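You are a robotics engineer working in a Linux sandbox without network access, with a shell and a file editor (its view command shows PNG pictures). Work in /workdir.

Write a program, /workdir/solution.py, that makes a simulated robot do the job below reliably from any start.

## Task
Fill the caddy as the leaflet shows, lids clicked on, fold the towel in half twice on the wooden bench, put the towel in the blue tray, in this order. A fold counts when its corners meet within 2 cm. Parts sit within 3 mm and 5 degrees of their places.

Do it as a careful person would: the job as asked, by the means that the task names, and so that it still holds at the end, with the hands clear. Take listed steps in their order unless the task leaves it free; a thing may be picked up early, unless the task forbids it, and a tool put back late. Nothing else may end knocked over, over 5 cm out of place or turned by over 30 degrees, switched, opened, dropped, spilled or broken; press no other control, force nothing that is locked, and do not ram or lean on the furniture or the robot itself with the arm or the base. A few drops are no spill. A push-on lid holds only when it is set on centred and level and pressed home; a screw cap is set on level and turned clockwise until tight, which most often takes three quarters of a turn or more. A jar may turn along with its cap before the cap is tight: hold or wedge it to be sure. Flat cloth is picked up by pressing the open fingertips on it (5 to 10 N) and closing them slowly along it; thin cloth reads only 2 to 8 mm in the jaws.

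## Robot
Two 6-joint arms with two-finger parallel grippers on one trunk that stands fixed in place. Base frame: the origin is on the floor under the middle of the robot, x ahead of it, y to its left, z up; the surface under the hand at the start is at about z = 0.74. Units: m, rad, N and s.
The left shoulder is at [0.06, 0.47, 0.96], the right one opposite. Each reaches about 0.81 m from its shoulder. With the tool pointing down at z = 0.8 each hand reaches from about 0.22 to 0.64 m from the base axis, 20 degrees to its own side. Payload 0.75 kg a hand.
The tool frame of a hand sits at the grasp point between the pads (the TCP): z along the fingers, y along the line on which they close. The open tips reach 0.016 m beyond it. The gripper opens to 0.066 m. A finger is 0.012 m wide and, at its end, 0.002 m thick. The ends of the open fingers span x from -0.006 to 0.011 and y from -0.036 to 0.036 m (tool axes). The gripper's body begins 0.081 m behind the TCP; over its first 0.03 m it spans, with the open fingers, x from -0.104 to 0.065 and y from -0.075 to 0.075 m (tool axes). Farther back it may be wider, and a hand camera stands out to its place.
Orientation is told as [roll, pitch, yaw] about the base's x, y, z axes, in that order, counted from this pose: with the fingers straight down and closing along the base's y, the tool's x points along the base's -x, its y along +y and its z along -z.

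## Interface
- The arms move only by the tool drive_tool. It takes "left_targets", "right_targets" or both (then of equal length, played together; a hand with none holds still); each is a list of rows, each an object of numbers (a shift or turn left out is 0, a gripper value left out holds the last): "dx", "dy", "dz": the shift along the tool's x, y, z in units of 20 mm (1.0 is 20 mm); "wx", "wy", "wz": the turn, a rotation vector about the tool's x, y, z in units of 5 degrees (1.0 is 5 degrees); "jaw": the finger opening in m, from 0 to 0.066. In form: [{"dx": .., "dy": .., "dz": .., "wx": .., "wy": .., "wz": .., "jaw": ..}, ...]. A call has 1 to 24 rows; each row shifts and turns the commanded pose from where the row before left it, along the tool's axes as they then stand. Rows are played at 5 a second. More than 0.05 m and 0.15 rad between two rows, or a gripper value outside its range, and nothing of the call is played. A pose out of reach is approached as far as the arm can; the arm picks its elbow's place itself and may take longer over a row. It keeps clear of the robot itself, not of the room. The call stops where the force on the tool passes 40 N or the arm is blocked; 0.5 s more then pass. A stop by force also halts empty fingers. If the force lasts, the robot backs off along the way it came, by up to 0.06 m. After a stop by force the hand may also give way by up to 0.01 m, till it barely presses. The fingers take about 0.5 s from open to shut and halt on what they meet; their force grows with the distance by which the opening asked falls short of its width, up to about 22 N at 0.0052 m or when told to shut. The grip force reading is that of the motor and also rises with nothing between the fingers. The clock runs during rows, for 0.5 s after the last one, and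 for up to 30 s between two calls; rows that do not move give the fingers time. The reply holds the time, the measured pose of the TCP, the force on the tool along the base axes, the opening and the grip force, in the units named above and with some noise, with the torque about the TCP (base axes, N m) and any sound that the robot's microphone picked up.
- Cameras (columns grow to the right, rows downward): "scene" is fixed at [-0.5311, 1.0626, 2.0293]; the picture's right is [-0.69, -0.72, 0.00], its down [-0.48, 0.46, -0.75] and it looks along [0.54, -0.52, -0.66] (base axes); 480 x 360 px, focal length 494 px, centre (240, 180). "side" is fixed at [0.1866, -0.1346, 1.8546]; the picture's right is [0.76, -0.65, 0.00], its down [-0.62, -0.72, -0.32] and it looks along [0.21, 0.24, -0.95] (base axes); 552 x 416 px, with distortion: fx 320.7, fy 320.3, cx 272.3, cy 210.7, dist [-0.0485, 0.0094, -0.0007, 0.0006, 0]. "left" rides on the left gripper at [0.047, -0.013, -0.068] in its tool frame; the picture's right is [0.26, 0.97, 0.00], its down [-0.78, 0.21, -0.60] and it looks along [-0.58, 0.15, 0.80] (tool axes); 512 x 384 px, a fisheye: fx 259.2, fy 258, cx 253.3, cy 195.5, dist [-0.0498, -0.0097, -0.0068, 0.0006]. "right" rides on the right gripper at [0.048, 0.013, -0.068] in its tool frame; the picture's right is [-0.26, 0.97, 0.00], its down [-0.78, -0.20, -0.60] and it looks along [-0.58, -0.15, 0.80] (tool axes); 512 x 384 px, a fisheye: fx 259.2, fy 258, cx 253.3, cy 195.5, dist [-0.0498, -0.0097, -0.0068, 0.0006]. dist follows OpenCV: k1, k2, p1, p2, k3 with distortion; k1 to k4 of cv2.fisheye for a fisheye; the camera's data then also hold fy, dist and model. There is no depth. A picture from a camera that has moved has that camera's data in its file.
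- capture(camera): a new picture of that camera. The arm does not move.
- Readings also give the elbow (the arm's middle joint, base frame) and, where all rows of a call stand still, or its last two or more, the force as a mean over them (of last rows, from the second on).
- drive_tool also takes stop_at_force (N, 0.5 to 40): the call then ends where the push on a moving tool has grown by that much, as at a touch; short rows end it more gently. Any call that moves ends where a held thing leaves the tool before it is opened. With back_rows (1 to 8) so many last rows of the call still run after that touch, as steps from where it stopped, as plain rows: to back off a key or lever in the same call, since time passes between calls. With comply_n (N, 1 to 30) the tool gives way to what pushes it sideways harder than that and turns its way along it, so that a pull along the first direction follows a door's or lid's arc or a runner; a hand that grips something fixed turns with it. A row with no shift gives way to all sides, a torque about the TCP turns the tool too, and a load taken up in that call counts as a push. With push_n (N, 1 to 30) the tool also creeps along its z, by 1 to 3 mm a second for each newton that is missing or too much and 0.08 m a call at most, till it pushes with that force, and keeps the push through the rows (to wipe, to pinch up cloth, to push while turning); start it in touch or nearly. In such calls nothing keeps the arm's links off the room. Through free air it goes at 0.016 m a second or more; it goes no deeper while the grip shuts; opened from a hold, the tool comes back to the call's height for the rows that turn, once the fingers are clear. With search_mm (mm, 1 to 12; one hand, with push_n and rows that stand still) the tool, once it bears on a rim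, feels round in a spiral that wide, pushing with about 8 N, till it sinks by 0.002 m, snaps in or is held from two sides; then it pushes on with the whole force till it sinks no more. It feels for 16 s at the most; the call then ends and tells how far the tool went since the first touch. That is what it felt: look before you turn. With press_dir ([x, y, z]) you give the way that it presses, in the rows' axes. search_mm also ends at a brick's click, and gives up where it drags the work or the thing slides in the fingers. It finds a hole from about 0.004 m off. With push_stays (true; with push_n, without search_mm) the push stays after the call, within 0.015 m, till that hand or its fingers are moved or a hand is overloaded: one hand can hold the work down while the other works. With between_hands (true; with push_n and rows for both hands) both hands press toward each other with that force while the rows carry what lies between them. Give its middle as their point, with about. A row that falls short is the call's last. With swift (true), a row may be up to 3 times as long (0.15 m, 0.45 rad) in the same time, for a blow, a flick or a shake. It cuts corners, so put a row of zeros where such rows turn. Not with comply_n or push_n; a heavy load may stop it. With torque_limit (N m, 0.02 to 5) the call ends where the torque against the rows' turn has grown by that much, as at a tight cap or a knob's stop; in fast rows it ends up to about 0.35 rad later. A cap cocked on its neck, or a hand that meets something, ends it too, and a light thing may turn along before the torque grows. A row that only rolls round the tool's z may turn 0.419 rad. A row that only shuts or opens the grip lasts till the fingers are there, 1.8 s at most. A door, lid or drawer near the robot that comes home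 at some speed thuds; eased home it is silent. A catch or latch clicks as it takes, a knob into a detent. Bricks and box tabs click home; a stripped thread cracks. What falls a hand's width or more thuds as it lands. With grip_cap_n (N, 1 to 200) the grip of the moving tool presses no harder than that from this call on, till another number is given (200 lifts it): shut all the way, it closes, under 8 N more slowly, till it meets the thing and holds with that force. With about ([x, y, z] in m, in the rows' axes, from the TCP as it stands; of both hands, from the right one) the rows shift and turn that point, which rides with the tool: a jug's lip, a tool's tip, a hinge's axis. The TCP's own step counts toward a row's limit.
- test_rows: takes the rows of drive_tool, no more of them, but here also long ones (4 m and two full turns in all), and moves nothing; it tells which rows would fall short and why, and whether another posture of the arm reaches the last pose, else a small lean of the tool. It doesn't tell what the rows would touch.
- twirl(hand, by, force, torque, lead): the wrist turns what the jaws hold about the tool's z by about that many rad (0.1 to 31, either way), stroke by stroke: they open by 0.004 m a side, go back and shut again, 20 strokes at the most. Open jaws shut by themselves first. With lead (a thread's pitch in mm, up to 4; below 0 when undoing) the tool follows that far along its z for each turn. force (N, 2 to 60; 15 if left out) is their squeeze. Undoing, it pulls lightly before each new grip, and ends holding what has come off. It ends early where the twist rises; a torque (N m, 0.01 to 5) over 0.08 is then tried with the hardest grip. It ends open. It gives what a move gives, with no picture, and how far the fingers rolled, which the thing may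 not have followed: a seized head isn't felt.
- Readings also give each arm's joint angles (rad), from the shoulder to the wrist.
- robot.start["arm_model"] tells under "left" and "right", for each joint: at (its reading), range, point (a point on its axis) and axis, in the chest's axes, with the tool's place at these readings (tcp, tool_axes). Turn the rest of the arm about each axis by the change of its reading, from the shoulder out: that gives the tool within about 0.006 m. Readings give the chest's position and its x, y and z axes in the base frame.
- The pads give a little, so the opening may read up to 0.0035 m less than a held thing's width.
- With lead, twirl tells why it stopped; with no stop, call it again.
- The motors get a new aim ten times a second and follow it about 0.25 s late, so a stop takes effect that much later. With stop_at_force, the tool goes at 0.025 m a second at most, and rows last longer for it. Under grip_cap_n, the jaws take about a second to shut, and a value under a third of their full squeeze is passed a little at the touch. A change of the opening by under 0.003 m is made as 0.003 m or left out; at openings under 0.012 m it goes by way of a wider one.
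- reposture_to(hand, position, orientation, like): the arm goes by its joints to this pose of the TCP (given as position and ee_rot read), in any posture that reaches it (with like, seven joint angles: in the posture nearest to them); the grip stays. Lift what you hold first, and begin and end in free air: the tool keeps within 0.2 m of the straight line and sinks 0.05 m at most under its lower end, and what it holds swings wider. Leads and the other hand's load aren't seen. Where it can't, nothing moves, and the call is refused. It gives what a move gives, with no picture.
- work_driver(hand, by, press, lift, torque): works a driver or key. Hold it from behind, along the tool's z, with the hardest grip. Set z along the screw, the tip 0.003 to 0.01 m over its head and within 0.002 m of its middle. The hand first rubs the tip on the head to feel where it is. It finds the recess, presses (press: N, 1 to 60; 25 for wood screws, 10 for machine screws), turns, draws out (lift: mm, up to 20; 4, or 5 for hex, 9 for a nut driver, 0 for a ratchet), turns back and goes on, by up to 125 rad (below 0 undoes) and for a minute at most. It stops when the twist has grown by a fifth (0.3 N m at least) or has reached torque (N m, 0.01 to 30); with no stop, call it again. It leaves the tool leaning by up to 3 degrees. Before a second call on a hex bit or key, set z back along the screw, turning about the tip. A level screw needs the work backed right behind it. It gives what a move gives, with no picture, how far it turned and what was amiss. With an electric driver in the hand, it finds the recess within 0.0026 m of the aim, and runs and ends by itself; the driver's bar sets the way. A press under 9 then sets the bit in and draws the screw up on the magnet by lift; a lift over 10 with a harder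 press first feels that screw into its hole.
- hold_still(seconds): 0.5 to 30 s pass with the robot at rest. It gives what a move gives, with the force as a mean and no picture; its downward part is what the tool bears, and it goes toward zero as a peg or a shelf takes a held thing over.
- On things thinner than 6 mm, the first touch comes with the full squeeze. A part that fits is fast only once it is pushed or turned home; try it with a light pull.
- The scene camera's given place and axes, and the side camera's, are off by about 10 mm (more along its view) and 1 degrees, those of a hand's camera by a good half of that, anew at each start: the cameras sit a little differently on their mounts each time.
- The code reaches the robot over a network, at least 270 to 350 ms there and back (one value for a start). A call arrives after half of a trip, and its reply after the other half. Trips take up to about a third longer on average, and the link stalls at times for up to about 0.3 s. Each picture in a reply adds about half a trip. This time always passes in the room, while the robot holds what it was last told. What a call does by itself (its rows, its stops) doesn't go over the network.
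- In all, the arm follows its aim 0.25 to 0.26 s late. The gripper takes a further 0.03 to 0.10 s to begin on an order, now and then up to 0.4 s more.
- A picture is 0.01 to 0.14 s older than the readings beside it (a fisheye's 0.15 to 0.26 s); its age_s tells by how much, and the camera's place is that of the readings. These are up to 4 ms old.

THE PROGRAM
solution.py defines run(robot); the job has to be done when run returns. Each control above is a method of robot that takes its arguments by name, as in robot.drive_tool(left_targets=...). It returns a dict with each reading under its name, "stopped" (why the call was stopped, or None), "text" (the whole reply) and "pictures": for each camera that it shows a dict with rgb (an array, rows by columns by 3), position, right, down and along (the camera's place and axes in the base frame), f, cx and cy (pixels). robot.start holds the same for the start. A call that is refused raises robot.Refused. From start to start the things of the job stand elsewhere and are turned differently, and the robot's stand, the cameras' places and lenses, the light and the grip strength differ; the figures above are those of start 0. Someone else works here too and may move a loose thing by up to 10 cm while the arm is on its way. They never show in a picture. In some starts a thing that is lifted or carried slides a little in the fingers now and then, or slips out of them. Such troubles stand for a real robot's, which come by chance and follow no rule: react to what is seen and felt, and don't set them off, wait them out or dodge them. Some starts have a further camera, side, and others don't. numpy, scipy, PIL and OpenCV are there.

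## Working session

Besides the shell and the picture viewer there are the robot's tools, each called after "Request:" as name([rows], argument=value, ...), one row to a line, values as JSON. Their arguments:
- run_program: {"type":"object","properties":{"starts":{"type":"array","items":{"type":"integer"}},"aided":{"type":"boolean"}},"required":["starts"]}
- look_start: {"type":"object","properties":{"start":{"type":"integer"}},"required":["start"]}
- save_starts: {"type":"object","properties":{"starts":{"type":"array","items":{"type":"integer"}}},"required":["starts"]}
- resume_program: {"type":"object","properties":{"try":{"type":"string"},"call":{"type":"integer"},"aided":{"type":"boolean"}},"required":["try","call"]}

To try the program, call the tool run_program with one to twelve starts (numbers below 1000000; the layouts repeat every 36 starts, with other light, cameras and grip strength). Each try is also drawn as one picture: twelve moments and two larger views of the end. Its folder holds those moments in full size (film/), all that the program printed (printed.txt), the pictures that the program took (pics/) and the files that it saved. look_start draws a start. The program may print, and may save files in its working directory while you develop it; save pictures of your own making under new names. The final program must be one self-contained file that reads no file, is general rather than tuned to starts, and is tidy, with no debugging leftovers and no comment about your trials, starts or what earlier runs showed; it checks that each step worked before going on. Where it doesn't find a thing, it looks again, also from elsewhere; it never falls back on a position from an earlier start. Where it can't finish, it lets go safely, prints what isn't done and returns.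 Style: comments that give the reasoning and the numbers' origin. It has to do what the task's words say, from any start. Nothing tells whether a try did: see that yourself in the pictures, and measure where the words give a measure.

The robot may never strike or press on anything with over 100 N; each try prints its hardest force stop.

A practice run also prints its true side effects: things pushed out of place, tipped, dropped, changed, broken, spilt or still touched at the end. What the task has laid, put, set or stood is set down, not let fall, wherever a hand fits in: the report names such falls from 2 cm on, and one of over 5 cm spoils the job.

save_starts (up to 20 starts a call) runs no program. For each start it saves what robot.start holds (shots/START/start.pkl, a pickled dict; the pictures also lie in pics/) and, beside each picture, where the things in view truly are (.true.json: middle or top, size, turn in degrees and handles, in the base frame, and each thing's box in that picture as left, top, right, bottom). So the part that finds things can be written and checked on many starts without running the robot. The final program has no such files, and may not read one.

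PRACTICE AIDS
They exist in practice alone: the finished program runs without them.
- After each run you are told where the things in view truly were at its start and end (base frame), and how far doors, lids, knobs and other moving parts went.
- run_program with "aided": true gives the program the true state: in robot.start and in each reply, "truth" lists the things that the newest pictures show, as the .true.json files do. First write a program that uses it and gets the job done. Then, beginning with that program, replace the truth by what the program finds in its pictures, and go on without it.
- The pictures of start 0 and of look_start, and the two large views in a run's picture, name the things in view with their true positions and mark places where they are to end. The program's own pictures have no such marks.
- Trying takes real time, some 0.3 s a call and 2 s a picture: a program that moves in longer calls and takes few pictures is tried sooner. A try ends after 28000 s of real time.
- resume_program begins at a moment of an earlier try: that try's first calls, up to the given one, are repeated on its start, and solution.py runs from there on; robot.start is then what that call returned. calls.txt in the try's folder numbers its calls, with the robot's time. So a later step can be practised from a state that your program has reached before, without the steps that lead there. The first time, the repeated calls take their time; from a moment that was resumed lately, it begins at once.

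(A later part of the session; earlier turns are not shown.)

Request:
run_program(starts=[2148,2149,2150,2151,2152,2153,2154,2155], aided=true)

```text
start 2148: the program ran to its end; ended at 208 s after 96 calls; force stops 0; side effects: syrup bottle small is still touched; picture: runs/099_start2148/film.png
truly, at the start (base frame, m): topping caddy middle [0.322, 0.382, 0.755], turned -76.0 degrees; syrup bottle middle [0.412, 0.57, 0.799], turned -17.0 degrees; oil bottle middle [0.551, 0.331, 0.799], turned -62.0 degrees; sugar shaker middle [0.69, 0.475, 0.772], turned -8.0 degrees; cocoa shaker middle [0.598, 0.421, 0.772], turned 142.0 degrees; bottle lid middle [0.703, 0.409, 0.757], turned 116.0 degrees; bottle lid middle [0.53, 0.427, 0.757], turned 87.0 degrees; shaker lid middle [0.622, 0.587, 0.747], turned 4.0 degrees; shaker lid middle [0.678, 0.307, 0.747], turned 139.0 degrees; towel middle [0.452, 0.054, 0.741], its own corners [[0.286, -0.179, 0.741], [0.604, -0.183, 0.741], [0.611, 0.279, 0.741], [0.294, 0.282, 0.743]], 100% lying open; wooden bench top [0.56, 0.05, 0.74], turned -90.0 degrees; blue tray top [0.415, -0.315, 0.745], turned -90.0 degrees; blue tray middle [0.415, -0.315, 0.755], turned -90.0 degrees
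truly, at the end (base frame, m): topping caddy middle [0.322, 0.382, 0.755], turned -76.0 degrees; syrup bottle middle [0.319, 0.508, 0.819], turned -25.0 degrees; oil bottle middle [0.551, 0.331, 0.799], turned -62.0 degrees; sugar shaker middle [0.69, 0.475, 0.772], turned -8.0 degrees; cocoa shaker middle [0.598, 0.421, 0.772], turned 142.0 degrees; bottle lid middle [0.703, 0.409, 0.757], turned 116.0 degrees; bottle lid middle [0.53, 0.427, 0.757], turned 87.0 degrees; shaker lid middle [0.622, 0.587, 0.747], turned 4.0 degrees; shaker lid middle [0.678, 0.307, 0.747], turned 139.0 degrees; towel middle [0.452, 0.054, 0.741], its own corners [[0.286, -0.179, 0.741], [0.604, -0.183, 0.741], [0.611, 0.279, 0.741], [0.294, 0.282, 0.743]], 100% lying open; wooden bench top [0.56, 0.05, 0.74], turned -90.0 degrees; blue tray top [0.415, -0.315, 0.745], turned -90.0 degrees; blue tray middle [0.415, -0.315, 0.755], turned -90.0 degrees

start 2149: the program ran to its end; ended at 386 s after 138 calls; force stops 0; side effects: none; picture: runs/099_start2149/film.png
truly, at the start (base frame, m): topping caddy middle [0.358, 0.368, 0.755], turned -86.0 degrees; syrup bottle middle [0.743, 0.449, 0.799], turned -123.0 degrees; oil bottle middle [0.589, 0.397, 0.799], turned -176.0 degrees; sugar shaker middle [0.635, 0.474, 0.772], turned 48.0 degrees; cocoa shaker middle [0.34, 0.549, 0.772], turned 158.0 degrees; bottle lid middle [0.564, 0.576, 0.757], turned -1.0 degrees; bottle lid middle [0.473, 0.363, 0.757], turned -87.0 degrees; shaker lid middle [0.493, 0.545, 0.747], turned -47.0 degrees; shaker lid middle [0.667, 0.552, 0.747], turned 90.0 degrees; towel middle [0.474, 0.071, 0.741], its own corners [[0.303, -0.157, 0.741], [0.619, -0.17, 0.741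], [0.64, 0.291, 0.741], [0.325, 0.298, 0.754]], 100% lying open; wooden bench top [0.56, 0.05, 0.74], turned -90.0 degrees; blue tray top [0.415, -0.315, 0.745], turned -90.0 degrees; blue tray middle [0.415, -0.315, 0.755], turned -90.0 degrees; topping set leaflet middle [0.751, 0.081, 0.873], turned -98.0 degrees
truly, at the end (base frame, m): topping caddy middle [0.358, 0.368, 0.755], turned -86.0 degrees; syrup bottle middle [0.743, 0.449, 0.799], turned -123.0 degrees; oil bottle middle [0.589, 0.397, 0.799], turned -176.0 degrees; sugar shaker middle [0.611, 0.464, 0.76], turned 90.0 degrees; cocoa shaker middle [0.34, 0.549, 0.772], turned 158.0 degrees; bottle lid middle [0.564, 0.576, 0.757], turned -1.0 degrees; bottle lid middle [0.473, 0.363, 0.757], turned -87.0 degrees; shaker lid middle [0.493, 0.545, 0.747], turned -47.0 degrees; shaker lid middle [0.667, 0.552, 0.747], turned 90.0 degrees; towel middle [0.474, 0.071, 0.741], its own corners [[0.303, -0.157, 0.741], [0.619, -0.17, 0.741], [0.64, 0.291, 0.741], [0.325, 0.298, 0.754]], 100% lying open; wooden bench top [0.56, 0.05, 0.74], turned -90.0 degrees; blue tray top [0.415, -0.315, 0.745], turned -90.0 degrees; blue tray middle [0.415, -0.315, 0.755], turned -90.0 degrees

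start 2150: the program ran to its end; ended at 485 s after 261 calls; force stops 0; side effects: none; picture: runs/099_start2150/film.png
truly, at the start (base frame, m): topping caddy middle [0.359, 0.385, 0.755], turned -91.0 degrees; syrup bottle middle [0.441, 0.527, 0.799], turned -64.0 degrees; oil bottle middle [0.483, 0.385, 0.799], turned 30.0 degrees; sugar shaker middle [0.732, 0.539, 0.772], turned -57.0 degrees; cocoa shaker middle [0.722, 0.312, 0.772], turned -133.0 degrees; bottle lid middle [0.444, 0.627, 0.757], turned 66.0 degrees; bottle lid middle [0.506, 0.32, 0.757], turned -22.0 degrees; shaker lid middle [0.359, 0.54, 0.747], turned -98.0 degrees; shaker lid middle [0.604, 0.439, 0.747], turned -49.0 degrees; towel middle [0.452, 0.054, 0.741], its own corners [[0.286, -0.179, 0.741], [0.604, -0.183, 0.741], [0.611, 0.279, 0.741], [0.294, 0.282, 0.743]], 100% lying open; wooden bench top [0.56, 0.05, 0.74], turned -90.0 degrees; blue tray top [0.415, -0.315, 0.745], turned -90.0 degrees; blue tray middle [0.415, -0.315, 0.755], turned -90.0 degrees
truly, at the end (base frame, m): topping caddy middle [0.359, 0.385, 0.755], turned -91.0 degrees; syrup bottle middle [0.441, 0.527, 0.799], turned -64.0 degrees; oil bottle middle [0.483, 0.385, 0.799], turned 30.0 degrees; sugar shaker middle [0.732, 0.539, 0.772], turned -57.0 degrees; cocoa shaker middle [0.722, 0.312, 0.772], turned -133.0 degrees; bottle lid middle [0.37, 0.643, 0.756], turned 18.0 degrees; bottle lid middle [0.516, 0.306, 0.757], turned -100.0 degrees; shaker lid middle [0.359, 0.54, 0.747], turned -98.0 degrees; shaker lid middle [0.604, 0.439, 0.747], turned -49.0 degrees; towel middle [0.452, 0.054, 0.741], its own corners [[0.286, -0.179, 0.741], [0.604, -0.183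, 0.741], [0.611, 0.279, 0.741], [0.294, 0.282, 0.743]], 100% lying open; wooden bench top [0.56, 0.05, 0.74], turned -90.0 degrees; blue tray top [0.415, -0.315, 0.745], turned -90.0 degrees; blue tray middle [0.415, -0.315, 0.755], turned -90.0 degrees

start 2151: the program ran to its end; ended at 136 s after 65 calls; force stops 0; side effects: cocoa lid is still touched; picture: runs/099_start2151/film.png
truly, at the start (base frame, m): topping caddy middle [0.274, 0.355, 0.755], turned -92.0 degrees; syrup bottle middle [0.675, 0.338, 0.799], turned -69.0 degrees; oil bottle middle [0.294, 0.467, 0.799], turned -145.0 degrees; sugar shaker middle [0.663, 0.257, 0.772], turned -96.0 degrees; cocoa shaker middle [0.612, 0.525, 0.772], turned 117.0 degrees; bottle lid middle [0.546, 0.45, 0.757], turned 2.0 degrees; bottle lid middle [0.732, 0.297, 0.757], turned -1.0 degrees; shaker lid middle [0.398, 0.368, 0.747], turned -124.0 degrees; shaker lid middle [0.56, 0.326, 0.747], turned -148.0 degrees; towel middle [0.455, 0.017, 0.741], its own corners [[0.285, -0.212, 0.741], [0.601, -0.222, 0.741], [0.617, 0.238, 0.747], [0.302, 0.248, 0.743]], 100% lying open; wooden bench top [0.51, 0.0, 0.74], turned -90.0 degrees; blue tray top [0.365, -0.365, 0.745], turned -90.0 degrees; topping set leaflet middle [0.709, -0.003, 0.873], turned -90.0 degrees
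truly, at the end (base frame, m): topping caddy middle [0.274, 0.355, 0.755], turned -92.0 degrees; syrup bottle middle [0.675, 0.338, 0.799], turned -69.0 degrees; oil bottle middle [0.294, 0.467, 0.799], turned -145.0 degrees; sugar shaker middle [0.663, 0.257, 0.772], turned -96.0 degrees; cocoa shaker middle [0.612, 0.525, 0.772], turned 117.0 degrees; bottle lid middle [0.546, 0.45, 0.757], turned 2.0 degrees; bottle lid middle [0.732, 0.297, 0.757], turned -1.0 degrees; shaker lid middle [0.398, 0.368, 0.747], turned -124.0 degrees; shaker lid middle [0.588, 0.32, 0.769], turned -145.0 degrees; towel middle [0.455, 0.017, 0.741], its own corners [[0.285, -0.212, 0.741], [0.601, -0.222, 0.741], [0.617, 0.238, 0.747], [0.302, 0.248, 0.743]], 100% lying open; wooden bench top [0.51, 0.0, 0.74], turned -90.0 degrees; blue tray top [0.365, -0.365, 0.745], turned -90.0 degrees; blue tray middle [0.365, -0.365, 0.755], turned -90.0 degrees; topping set leaflet middle [0.709, -0.003, 0.873], turned -90.0 degrees

start 2152: the program ran to its end; ended at 212 s after 95 calls; force stops 0; side effects: oil bottle small is still touched; picture: runs/099_start2152/film.png
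truly, at the start (base frame, m): topping caddy middle [0.358, 0.353, 0.755], turned -87.0 degrees; syrup bottle middle [0.467, 0.575, 0.799], turned 156.0 degrees; oil bottle middle [0.572, 0.386, 0.799], turned -76.0 degrees; sugar shaker middle [0.606, 0.456, 0.772], turned -174.0 degrees; cocoa shaker middle [0.64, 0.339, 0.772], turned -35.0 degrees; bottle lid middle [0.622, 0.272, 0.757], turned -58.0 degrees; bottle lid middle [0.477, 0.36, 0.757], turned -65.0 degrees; shaker lid middle [0.778, 0.401, 0.747], turned 96.0 degrees; shaker lid middle [0.518, 0.478, 0.747], turned 2.0 degrees; towel middle [0.463, 0.008, 0.741], its own corners [[0.314, -0.236, 0.741], [0.631, -0.217, 0.741], [0.606, 0.243, 0.741], [0.289, 0.224, 0.743]], 100% lying open; wooden bench top [0.61, 0.0, 0.74], turned -90.0 degrees; blue tray top [0.465, -0.365, 0.745], turned -90.0 degrees; blue tray middle [0.465, -0.365, 0.755], turned -90.0 degrees
truly, at the end (base frame, m): topping caddy middle [0.358, 0.353, 0.755], turned -87.0 degrees; syrup bottle middle [0.467, 0.575, 0.799], turned 156.0 degrees; oil bottle middle [0.319, 0.487, 0.82], turned -67.0 degrees; sugar shaker middle [0.606, 0.456, 0.772], turned -174.0 degrees; cocoa shaker middle [0.64, 0.339, 0.772], turned -35.0 degrees; bottle lid middle [0.622, 0.272, 0.757], turned -58.0 degrees; bottle lid middle [0.477, 0.36, 0.757], turned -65.0 degrees; shaker lid middle [0.778, 0.401, 0.747], turned 96.0 degrees; shaker lid middle [0.518, 0.478, 0.747], turned 2.0 degrees; towel middle [0.463, 0.008, 0.741], its own corners [[0.314, -0.236, 0.741], [0.631, -0.217, 0.741], [0.606, 0.243, 0.741], [0.289, 0.224, 0.743]], 100% lying open; wooden bench top [0.61, 0.0, 0.74], turned -90.0 degrees; blue tray top [0.465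, -0.365, 0.745], turned -90.0 degrees; blue tray middle [0.465, -0.365, 0.755], turned -90.0 degrees

start 2153: the program ran to its end; ended at 195 s after 89 calls; force stops 0; side effects: cocoa shaker small is still touched; picture: runs/099_start2153/film.png
truly, at the start (base frame, m): topping caddy middle [0.384, 0.378, 0.755], turned -91.0 degrees; syrup bottle middle [0.748, 0.291, 0.799], turned -55.0 degrees; oil bottle middle [0.543, 0.476, 0.799], turned 102.0 degrees; sugar shaker middle [0.536, 0.375, 0.772], turned 158.0 degrees; cocoa shaker middle [0.495, 0.287, 0.772], turned -67.0 degrees; bottle lid middle [0.601, 0.413, 0.757], turned 83.0 degrees; bottle lid middle [0.63, 0.324, 0.757], turned -117.0 degrees; shaker lid middle [0.429, 0.537, 0.747], turned 168.0 degrees; shaker lid middle [0.702, 0.366, 0.747], turned -146.0 degrees; towel middle [0.531, -0.008, 0.741], its own corners [[0.368, -0.243, 0.741], [0.685, -0.243, 0.741], [0.688, 0.218, 0.741], [0.371, 0.219, 0.743]], 100% lying open; wooden bench top [0.61, 0.0, 0.74], turned -90.0 degrees; blue tray top [0.465, -0.365, 0.745], turned -90.0 degrees; blue tray middle [0.465, -0.365, 0.755], turned -90.0 degrees
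truly, at the end (base frame, m): topping caddy middle [0.383, 0.379, 0.755], turned -91.0 degrees; syrup bottle middle [0.748, 0.291, 0.799], turned -55.0 degrees; oil bottle middle [0.543, 0.476, 0.799], turned 102.0 degrees; sugar shaker middle [0.536, 0.375, 0.772], turned 158.0 degrees; cocoa shaker middle [0.316, 0.505, 0.792], turned -41.0 degrees; bottle lid middle [0.601, 0.413, 0.757], turned 83.0 degrees; bottle lid middle [0.63, 0.324, 0.757], turned -117.0 degrees; shaker lid middle [0.429, 0.537, 0.747], turned 168.0 degrees; shaker lid middle [0.702, 0.366, 0.747], turned -146.0 degrees; towel middle [0.531, -0.008, 0.741], its own corners [[0.368, -0.243, 0.741], [0.685, -0.243, 0.741], [0.688, 0.218, 0.741], [0.371, 0.219, 0.743]], 100% lying open; wooden bench top [0.61, 0.0, 0.74], turned -90.0 degrees; blue tray top [0.465, -0.365, 0.745], turned -90.0 degrees; blue tray middle [0.465, -0.365, 0.755], turned -90.0 degrees

start 2154: the program ran to its end; ended at 110 s after 45 calls; force stops 0; side effects: none; picture: runs/099_start2154/film.png
truly, at the start (base frame, m): topping caddy middle [0.368, 0.389, 0.755], turned -124.0 degrees; syrup bottle middle [0.573, 0.321, 0.799], turned 126.0 degrees; oil bottle middle [0.389, 0.575, 0.799], turned 29.0 degrees; sugar shaker middle [0.624, 0.617, 0.772], turned 21.0 degrees; cocoa shaker middle [0.744, 0.36, 0.772], turned -74.0 degrees; bottle lid middle [0.617, 0.438, 0.757], turned -2.0 degrees; bottle lid middle [0.524, 0.43, 0.757], turned 34.0 degrees; shaker lid middle [0.682, 0.288, 0.747], turned -2.0 degrees; shaker lid middle [0.705, 0.45, 0.747], turned -22.0 degrees; towel middle [0.432, 0.06, 0.741], its own corners [[0.271, -0.176, 0.741], [0.588, -0.174, 0.741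], [0.587, 0.287, 0.741], [0.27, 0.285, 0.743]], 100% lying open; wooden bench top [0.56, 0.05, 0.74], turned -90.0 degrees; blue tray top [0.415, -0.315, 0.745], turned -90.0 degrees; blue tray middle [0.415, -0.315, 0.755], turned -90.0 degrees; topping set leaflet middle [0.776, -0.01, 0.873], turned -94.0 degrees
truly, at the end (base frame, m): topping caddy middle [0.368, 0.389, 0.755], turned -124.0 degrees; syrup bottle middle [0.573, 0.321, 0.799], turned 126.0 degrees; oil bottle middle [0.389, 0.575, 0.799], turned 29.0 degrees; sugar shaker middle [0.624, 0.617, 0.772], turned 21.0 degrees; cocoa shaker middle [0.744, 0.36, 0.772], turned -74.0 degrees; bottle lid middle [0.664, 0.354, 0.756], turned -91.0 degrees; bottle lid middle [0.524, 0.43, 0.757], turned 34.0 degrees; shaker lid middle [0.682, 0.288, 0.747], turned -2.0 degrees; shaker lid middle [0.705, 0.45, 0.747], turned -21.0 degrees; towel middle [0.432, 0.06, 0.741], its own corners [[0.271, -0.176, 0.741], [0.588, -0.174, 0.741], [0.587, 0.287, 0.741], [0.27, 0.285, 0.743]], 100% lying open; wooden bench top [0.56, 0.05, 0.74], turned -90.0 degrees; blue tray top [0.415, -0.315, 0.745], turned -90.0 degrees; blue tray middle [0.415, -0.315, 0.755], turned -90.0 degrees; topping set leaflet middle [0.776, -0.01, 0.873], turned -94.0 degrees

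start 2155: the program ran to its end; ended at 286 s after 179 calls; force stops 0; side effects: cocoa lid is still touched; picture: runs/099_start2155/film.png
truly, at the start (base frame, m): topping caddy middle [0.263, 0.376, 0.755], turned -95.0 degrees; syrup bottle middle [0.584, 0.521, 0.799], turned 75.0 degrees; oil bottle middle [0.377, 0.464, 0.799], turned 179.0 degrees; sugar shaker middle [0.473, 0.466, 0.772], turned 30.0 degrees; cocoa shaker middle [0.564, 0.316, 0.772], turned -162.0 degrees; bottle lid middle [0.586, 0.448, 0.757], turned -111.0 degrees; bottle lid middle [0.298, 0.492, 0.757], turned -167.0 degrees; shaker lid middle [0.439, 0.352, 0.747], turned 37.0 degrees; shaker lid middle [0.449, 0.566, 0.747], turned -106.0 degrees; towel middle [0.389, 0.047, 0.741], its own corners [[0.224, -0.187, 0.741], [0.542, -0.189, 0.741], [0.547, 0.272, 0.741], [0.23, 0.275, 0.743]], 100% lying open; wooden bench top [0.51, 0.05, 0.74], turned -90.0 degrees; blue tray top [0.365, -0.315, 0.745], turned -90.0 degrees; blue tray middle [0.365, -0.315, 0.755], turned -90.0 degrees; topping set leaflet middle [0.723, 0.117, 0.873], turned -90.0 degrees
truly, at the end (base frame, m): topping caddy middle [0.263, 0.376, 0.755], turned -95.0 degrees; syrup bottle middle [0.584, 0.521, 0.799], turned 75.0 degrees; oil bottle middle [0.377, 0.464, 0.799], turned 179.0 degrees; sugar shaker middle [0.473, 0.466, 0.772], turned 30.0 degrees; cocoa shaker middle [0.564, 0.316, 0.772], turned -162.0 degrees; bottle lid middle [0.586, 0.448, 0.757], turned -111.0 degrees; bottle lid middle [0.298, 0.492, 0.757], turned -167.0 degrees; shaker lid middle [0.439, 0.352, 0.747], turned 37.0 degrees; shaker lid middle [0.493, 0.59, 0.747], turned -106.0 degrees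; towel middle [0.389, 0.047, 0.741], its own corners [[0.224, -0.187, 0.741], [0.542, -0.189, 0.741], [0.547, 0.272, 0.741], [0.23, 0.275, 0.743]], 100% lying open; wooden bench top [0.51, 0.05, 0.74], turned -90.0 degrees; blue tray top [0.365, -0.315, 0.745], turned -90.0 degrees; blue tray middle [0.365, -0.315, 0.755], turned -90.0 degrees
```

```bash
cd /workdir && cp dev/build_v9.py solution.py; for s in 2148 2149 2150 2151 2152 2153 2154 2155; do echo == $s; sed -n '/DROPPED/,$p' $(ls -d runs/*start$s)/out.txt | grep -E "DROPPED|RESULT|ASTRAY|^stand|^lay|^tip|^park|^plan|hollow|STOPPED|heard" | cut -c1-170 | head -16; done
```

```text
== 2148
DROPPED syrup bottle [([0.37, 0.561, 0.76], 90)]
stand syrup bottle [0.4281 0.5803 0.7565] -162 18 0
lay [0.32 0.53 0.74] -112 0 -0.9999485905026139
stand syrup bottle [0.2932 0.4711 0.7587] 68 248 50
park [0.32 0.51 0.74] 9 -40 0.01
plan syrup bottle [0.3188 0.5102 0.74  ] 9 15 True 190.1
RESULT ok syrup bottle [([0.319, 0.508, 0.819], 0)] 207.4 31
== 2149
DROPPED sugar shaker [([0.611, 0.464, 0.76], 90)]
plan sugar shaker [0.6159 0.4615 0.74  ] -51 15 True 78.9
ASTRAY the sugar shaker has moved
plan sugar shaker [0.6369 0.4579 0.74  ] -61 15 True 124.6
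ASTRAY the sugar shaker has moved
plan sugar shaker [0.6152 0.4614 0.74  ] -51 15 True 177.2
ASTRAY the sugar shaker has moved
plan sugar shaker [0.3429 0.2629 0.74  ] -46 15 True 229.3
ASTRAY the sugar shaker has moved
plan sugar shaker [0.3799 0.2516 0.74  ] -34 15 True 280.5
ASTRAY the sugar shaker has moved
plan sugar shaker [0.6149 0.4614 0.74  ] -61 15 True 312.3
ASTRAY the sugar shaker has moved
RESULT STOP the sugar shaker has fallen where the hand cannot take it [([0.611, 0.464, 0.76], 90)] 358.2 129
== 2150
DROPPED bottle lid [([0.444, 0.627, 0.757], 0), ([0.516, 0.306, 0.757], 0)]
plan bottle lid [0.5045 0.3011 0.74  ] 49 15 True 83.2
ASTRAY the bottle lid has moved
plan bottle lid [0.433  0.6262 0.74  ] -7 15 True 114.1
    hollow [0.024 0.089 0.175]
    hollow [0.024 0.089 0.175]
tip -58 50 0.0084
ASTRAY the bottle lid has moved
plan bottle lid [0.5051 0.303  0.74  ] 49 15 True 159.7
ASTRAY the bottle lid has moved
plan bottle lid [0.4067 0.6318 0.74  ] 25 15 True 193.1
    hollow [-0.01   0.057  0.11 ]
    hollow [-0.01   0.057  0.11 ]
ASTRAY the fingers do not get round the bottle lid
plan bottle lid [0.5045 0.3022 0.74  ] 49 15 True 256.1
ASTRAY the bottle lid has moved
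== 2151
DROPPED shaker lid [([0.398, 0.368, 0.747], 0), ([0.587, 0.322, 0.747], 0)]
plan shaker lid [0.589  0.3219 0.74  ] -16 15 True 104.9
    hollow [0.018 0.039 0.209]
    hollow [0.018 0.039 0.209]
RESULT ok shaker lid [([0.398, 0.368, 0.747], 0), ([0.588, 0.32, 0.768], 1)] 135.7 20
== 2152
DROPPED oil bottle [([0.531, 0.396, 0.76], 90)]
stand oil bottle [0.5867 0.3848 0.7591] 170 350 15
lay [0.32 0.51 0.74] -81 15 -0.9998290254734546
stand oil bottle [0.3309 0.4486 0.7574] 99 279 50
park [0.32 0.49 0.74] 4 -39 0.01
plan oil bottle [0.3192 0.4897 0.74  ] 4 15 True 194.9
RESULT ok oil bottle [([0.319, 0.487, 0.82], 0)] 210.9 34
== 2153
DROPPED cocoa shaker [([0.478, 0.296, 0.76], 90)]
stand cocoa shaker [0.5078 0.2835 0.7587] 156 336 15
lay [0.32 0.51 0.74] -116 15 -0.9999855168113694
stand cocoa shaker [0.3022 0.4746 0.761 ] 64 244 50
park [0.32 0.51 0.74] 9 -39 0.01
plan cocoa shaker [0.3201 0.5097 0.74  ] 9 15 True 179.2
RESULT ok cocoa shaker [([0.316, 0.505, 0.792], 0)] 194.0 30
== 2154
DROPPED bottle lid [([0.664, 0.354, 0.756], 90), ([0.524, 0.43, 0.757], 0)]
RESULT STOP the bottle lid has fallen where the hand cannot take it [([0.664, 0.354, 0.756], 90), ([0.524, 0.43, 0.757], 0)] 92.6 23
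== 2155
DROPPED shaker lid [([0.439, 0.352, 0.747], 0), ([0.493, 0.592, 0.747], 0)]
plan shaker lid [0.4621 0.5915 0.74  ] 17 15 True 96.0
    hollow [0.    0.04  0.088]
    hollow [0.    0.04  0.088]
ASTRAY the fingers do not get round the shaker lid
plan shaker lid [0.4659 0.5853 0.74  ] 16 15 True 169.5
    hollow [0.003 0.061 0.108]
    hollow [0.003 0.061 0.108]
ASTRAY the fingers do not get round the shaker lid
plan shaker lid [0.4623 0.5902 0.74  ] 17 15 True 241.6
    hollow [0.    0.    0.074]
    hollow [0.    0.    0.074]
RESULT ok shaker lid [([0.439, 0.352, 0.747], 0), ([0.493, 0.59, 0.747], 0)] 285.5 49
```

```bash
cd /workdir; ls; ls src dev; wc -l src/*.py solution.py; cat dev/build.py
```

```text
__pycache__
dev
pics
runs
shots
solution.py
src
start0
tab.py
view
dev:
__pycache__
ac.py
addviews.py
aid.py
bs.py
build.py
build_v7.py
build_v8.py
build_v9.py
c1.py
c2.py
cache
cal_0.pkl
cal_108.pkl
cal_36.pkl
cal_72.pkl
cam.py
cams005.pkl
cams_start.pkl
cl.py
cs.py
dl.py
e1.py
e2.py
e3.py
ed.py
en.pkl
en.py
ep.py
f1.py
f1c.py
f1s.py
f2.py
fake.py
fe.py
fin.py
fit0.py
g1.py
g2.py
g3.py
g4.py
g_pinned.py
gp.py
gq.py
h1.py
h2.py
h_caddy_old.py
hv.py
hv2.py
hv3.py
in1.py
in2.py
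k1.py
k2.py
k3.pkl
k3.py
k4.py
kin.py
laid.py
lay.py
lf.py
lg.py
lib0.py
lv.py
m1.py
o.sh
o0
o1
offl.py
p1.py
paints.pkl
ph.pkl
ph.py
pin.py
pk.py
plot.py
pn.py
pp.py
ps.sh
q1.py
q10.py
q11.py
q12.py
q13.py
q14.py
q15.py
q16.py
q17.py
q18.py
q2.py
q20.py
q21.py
q22.py
q23.py
q24.py
q25.py
q3.py
q4.py
q5.py
q6.py
q7.py
q8.py
q9.py
queue.json
redo.py
rel.py
replay.py
res.py
rl.py
rm.py
rp.py
sc.py
sc2.pkl
sc2.py
sheet.py
sol_all.py
sol_drop.py
sol_f1.py
sol_flip.py
sol_lf.py
sol_mid.py
sol_one.py
sol_parts.py
sol_peel.py
sol_pin.py
sol_probe.py
sol_probe2.py
sol_rel.py
sol_stat.py
sol_towel.py
sol_tr.py
sol_tw.py
src_v1
src_v2
src_v3
src_v4
src_v5
src_v6
src_v7
src_v8
src_v9
st.py
strip.py
sw.py
t1.py
t2.py
t3.py
t4.py
t5.py
tint.pkl
tint.py
tr.py
tr2.py
tv.py
tv2.py
ty.py
v1.py
v2.py
v3.py
var.py
w1.py
w2.py
w3.py
w4.py
wv.py
wv2.py
x.py

src:
a_base.py
b_calib.py
c_shapes.py
d_find.py
e_clothsee.py
f_cloth.py
g_towel.py
h_caddy.py
i_run.py
   526 src/a_base.py
   111 src/b_calib.py
   291 src/c_shapes.py
   105 src/d_find.py
   132 src/e_clothsee.py
    68 src/f_cloth.py
   316 src/g_towel.py
   612 src/h_caddy.py
    37 src/i_run.py
  1978 solution.py
  4176 total
import glob,re,sys
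s=''.join(open(f).read() for f in sorted(glob.glob('/workdir/src/[a-z]_*.py')))
s=''.join(l for l in s.splitlines(True) if not l.rstrip().endswith('#D'))
compile(s,'solution.py','exec'); open(sys.argv[1] if len(sys.argv)>1 else '/workdir/solution.py','w').write(s); print(len(s.splitlines()),'lines; longest',max(map(len,s.splitlines())))
```

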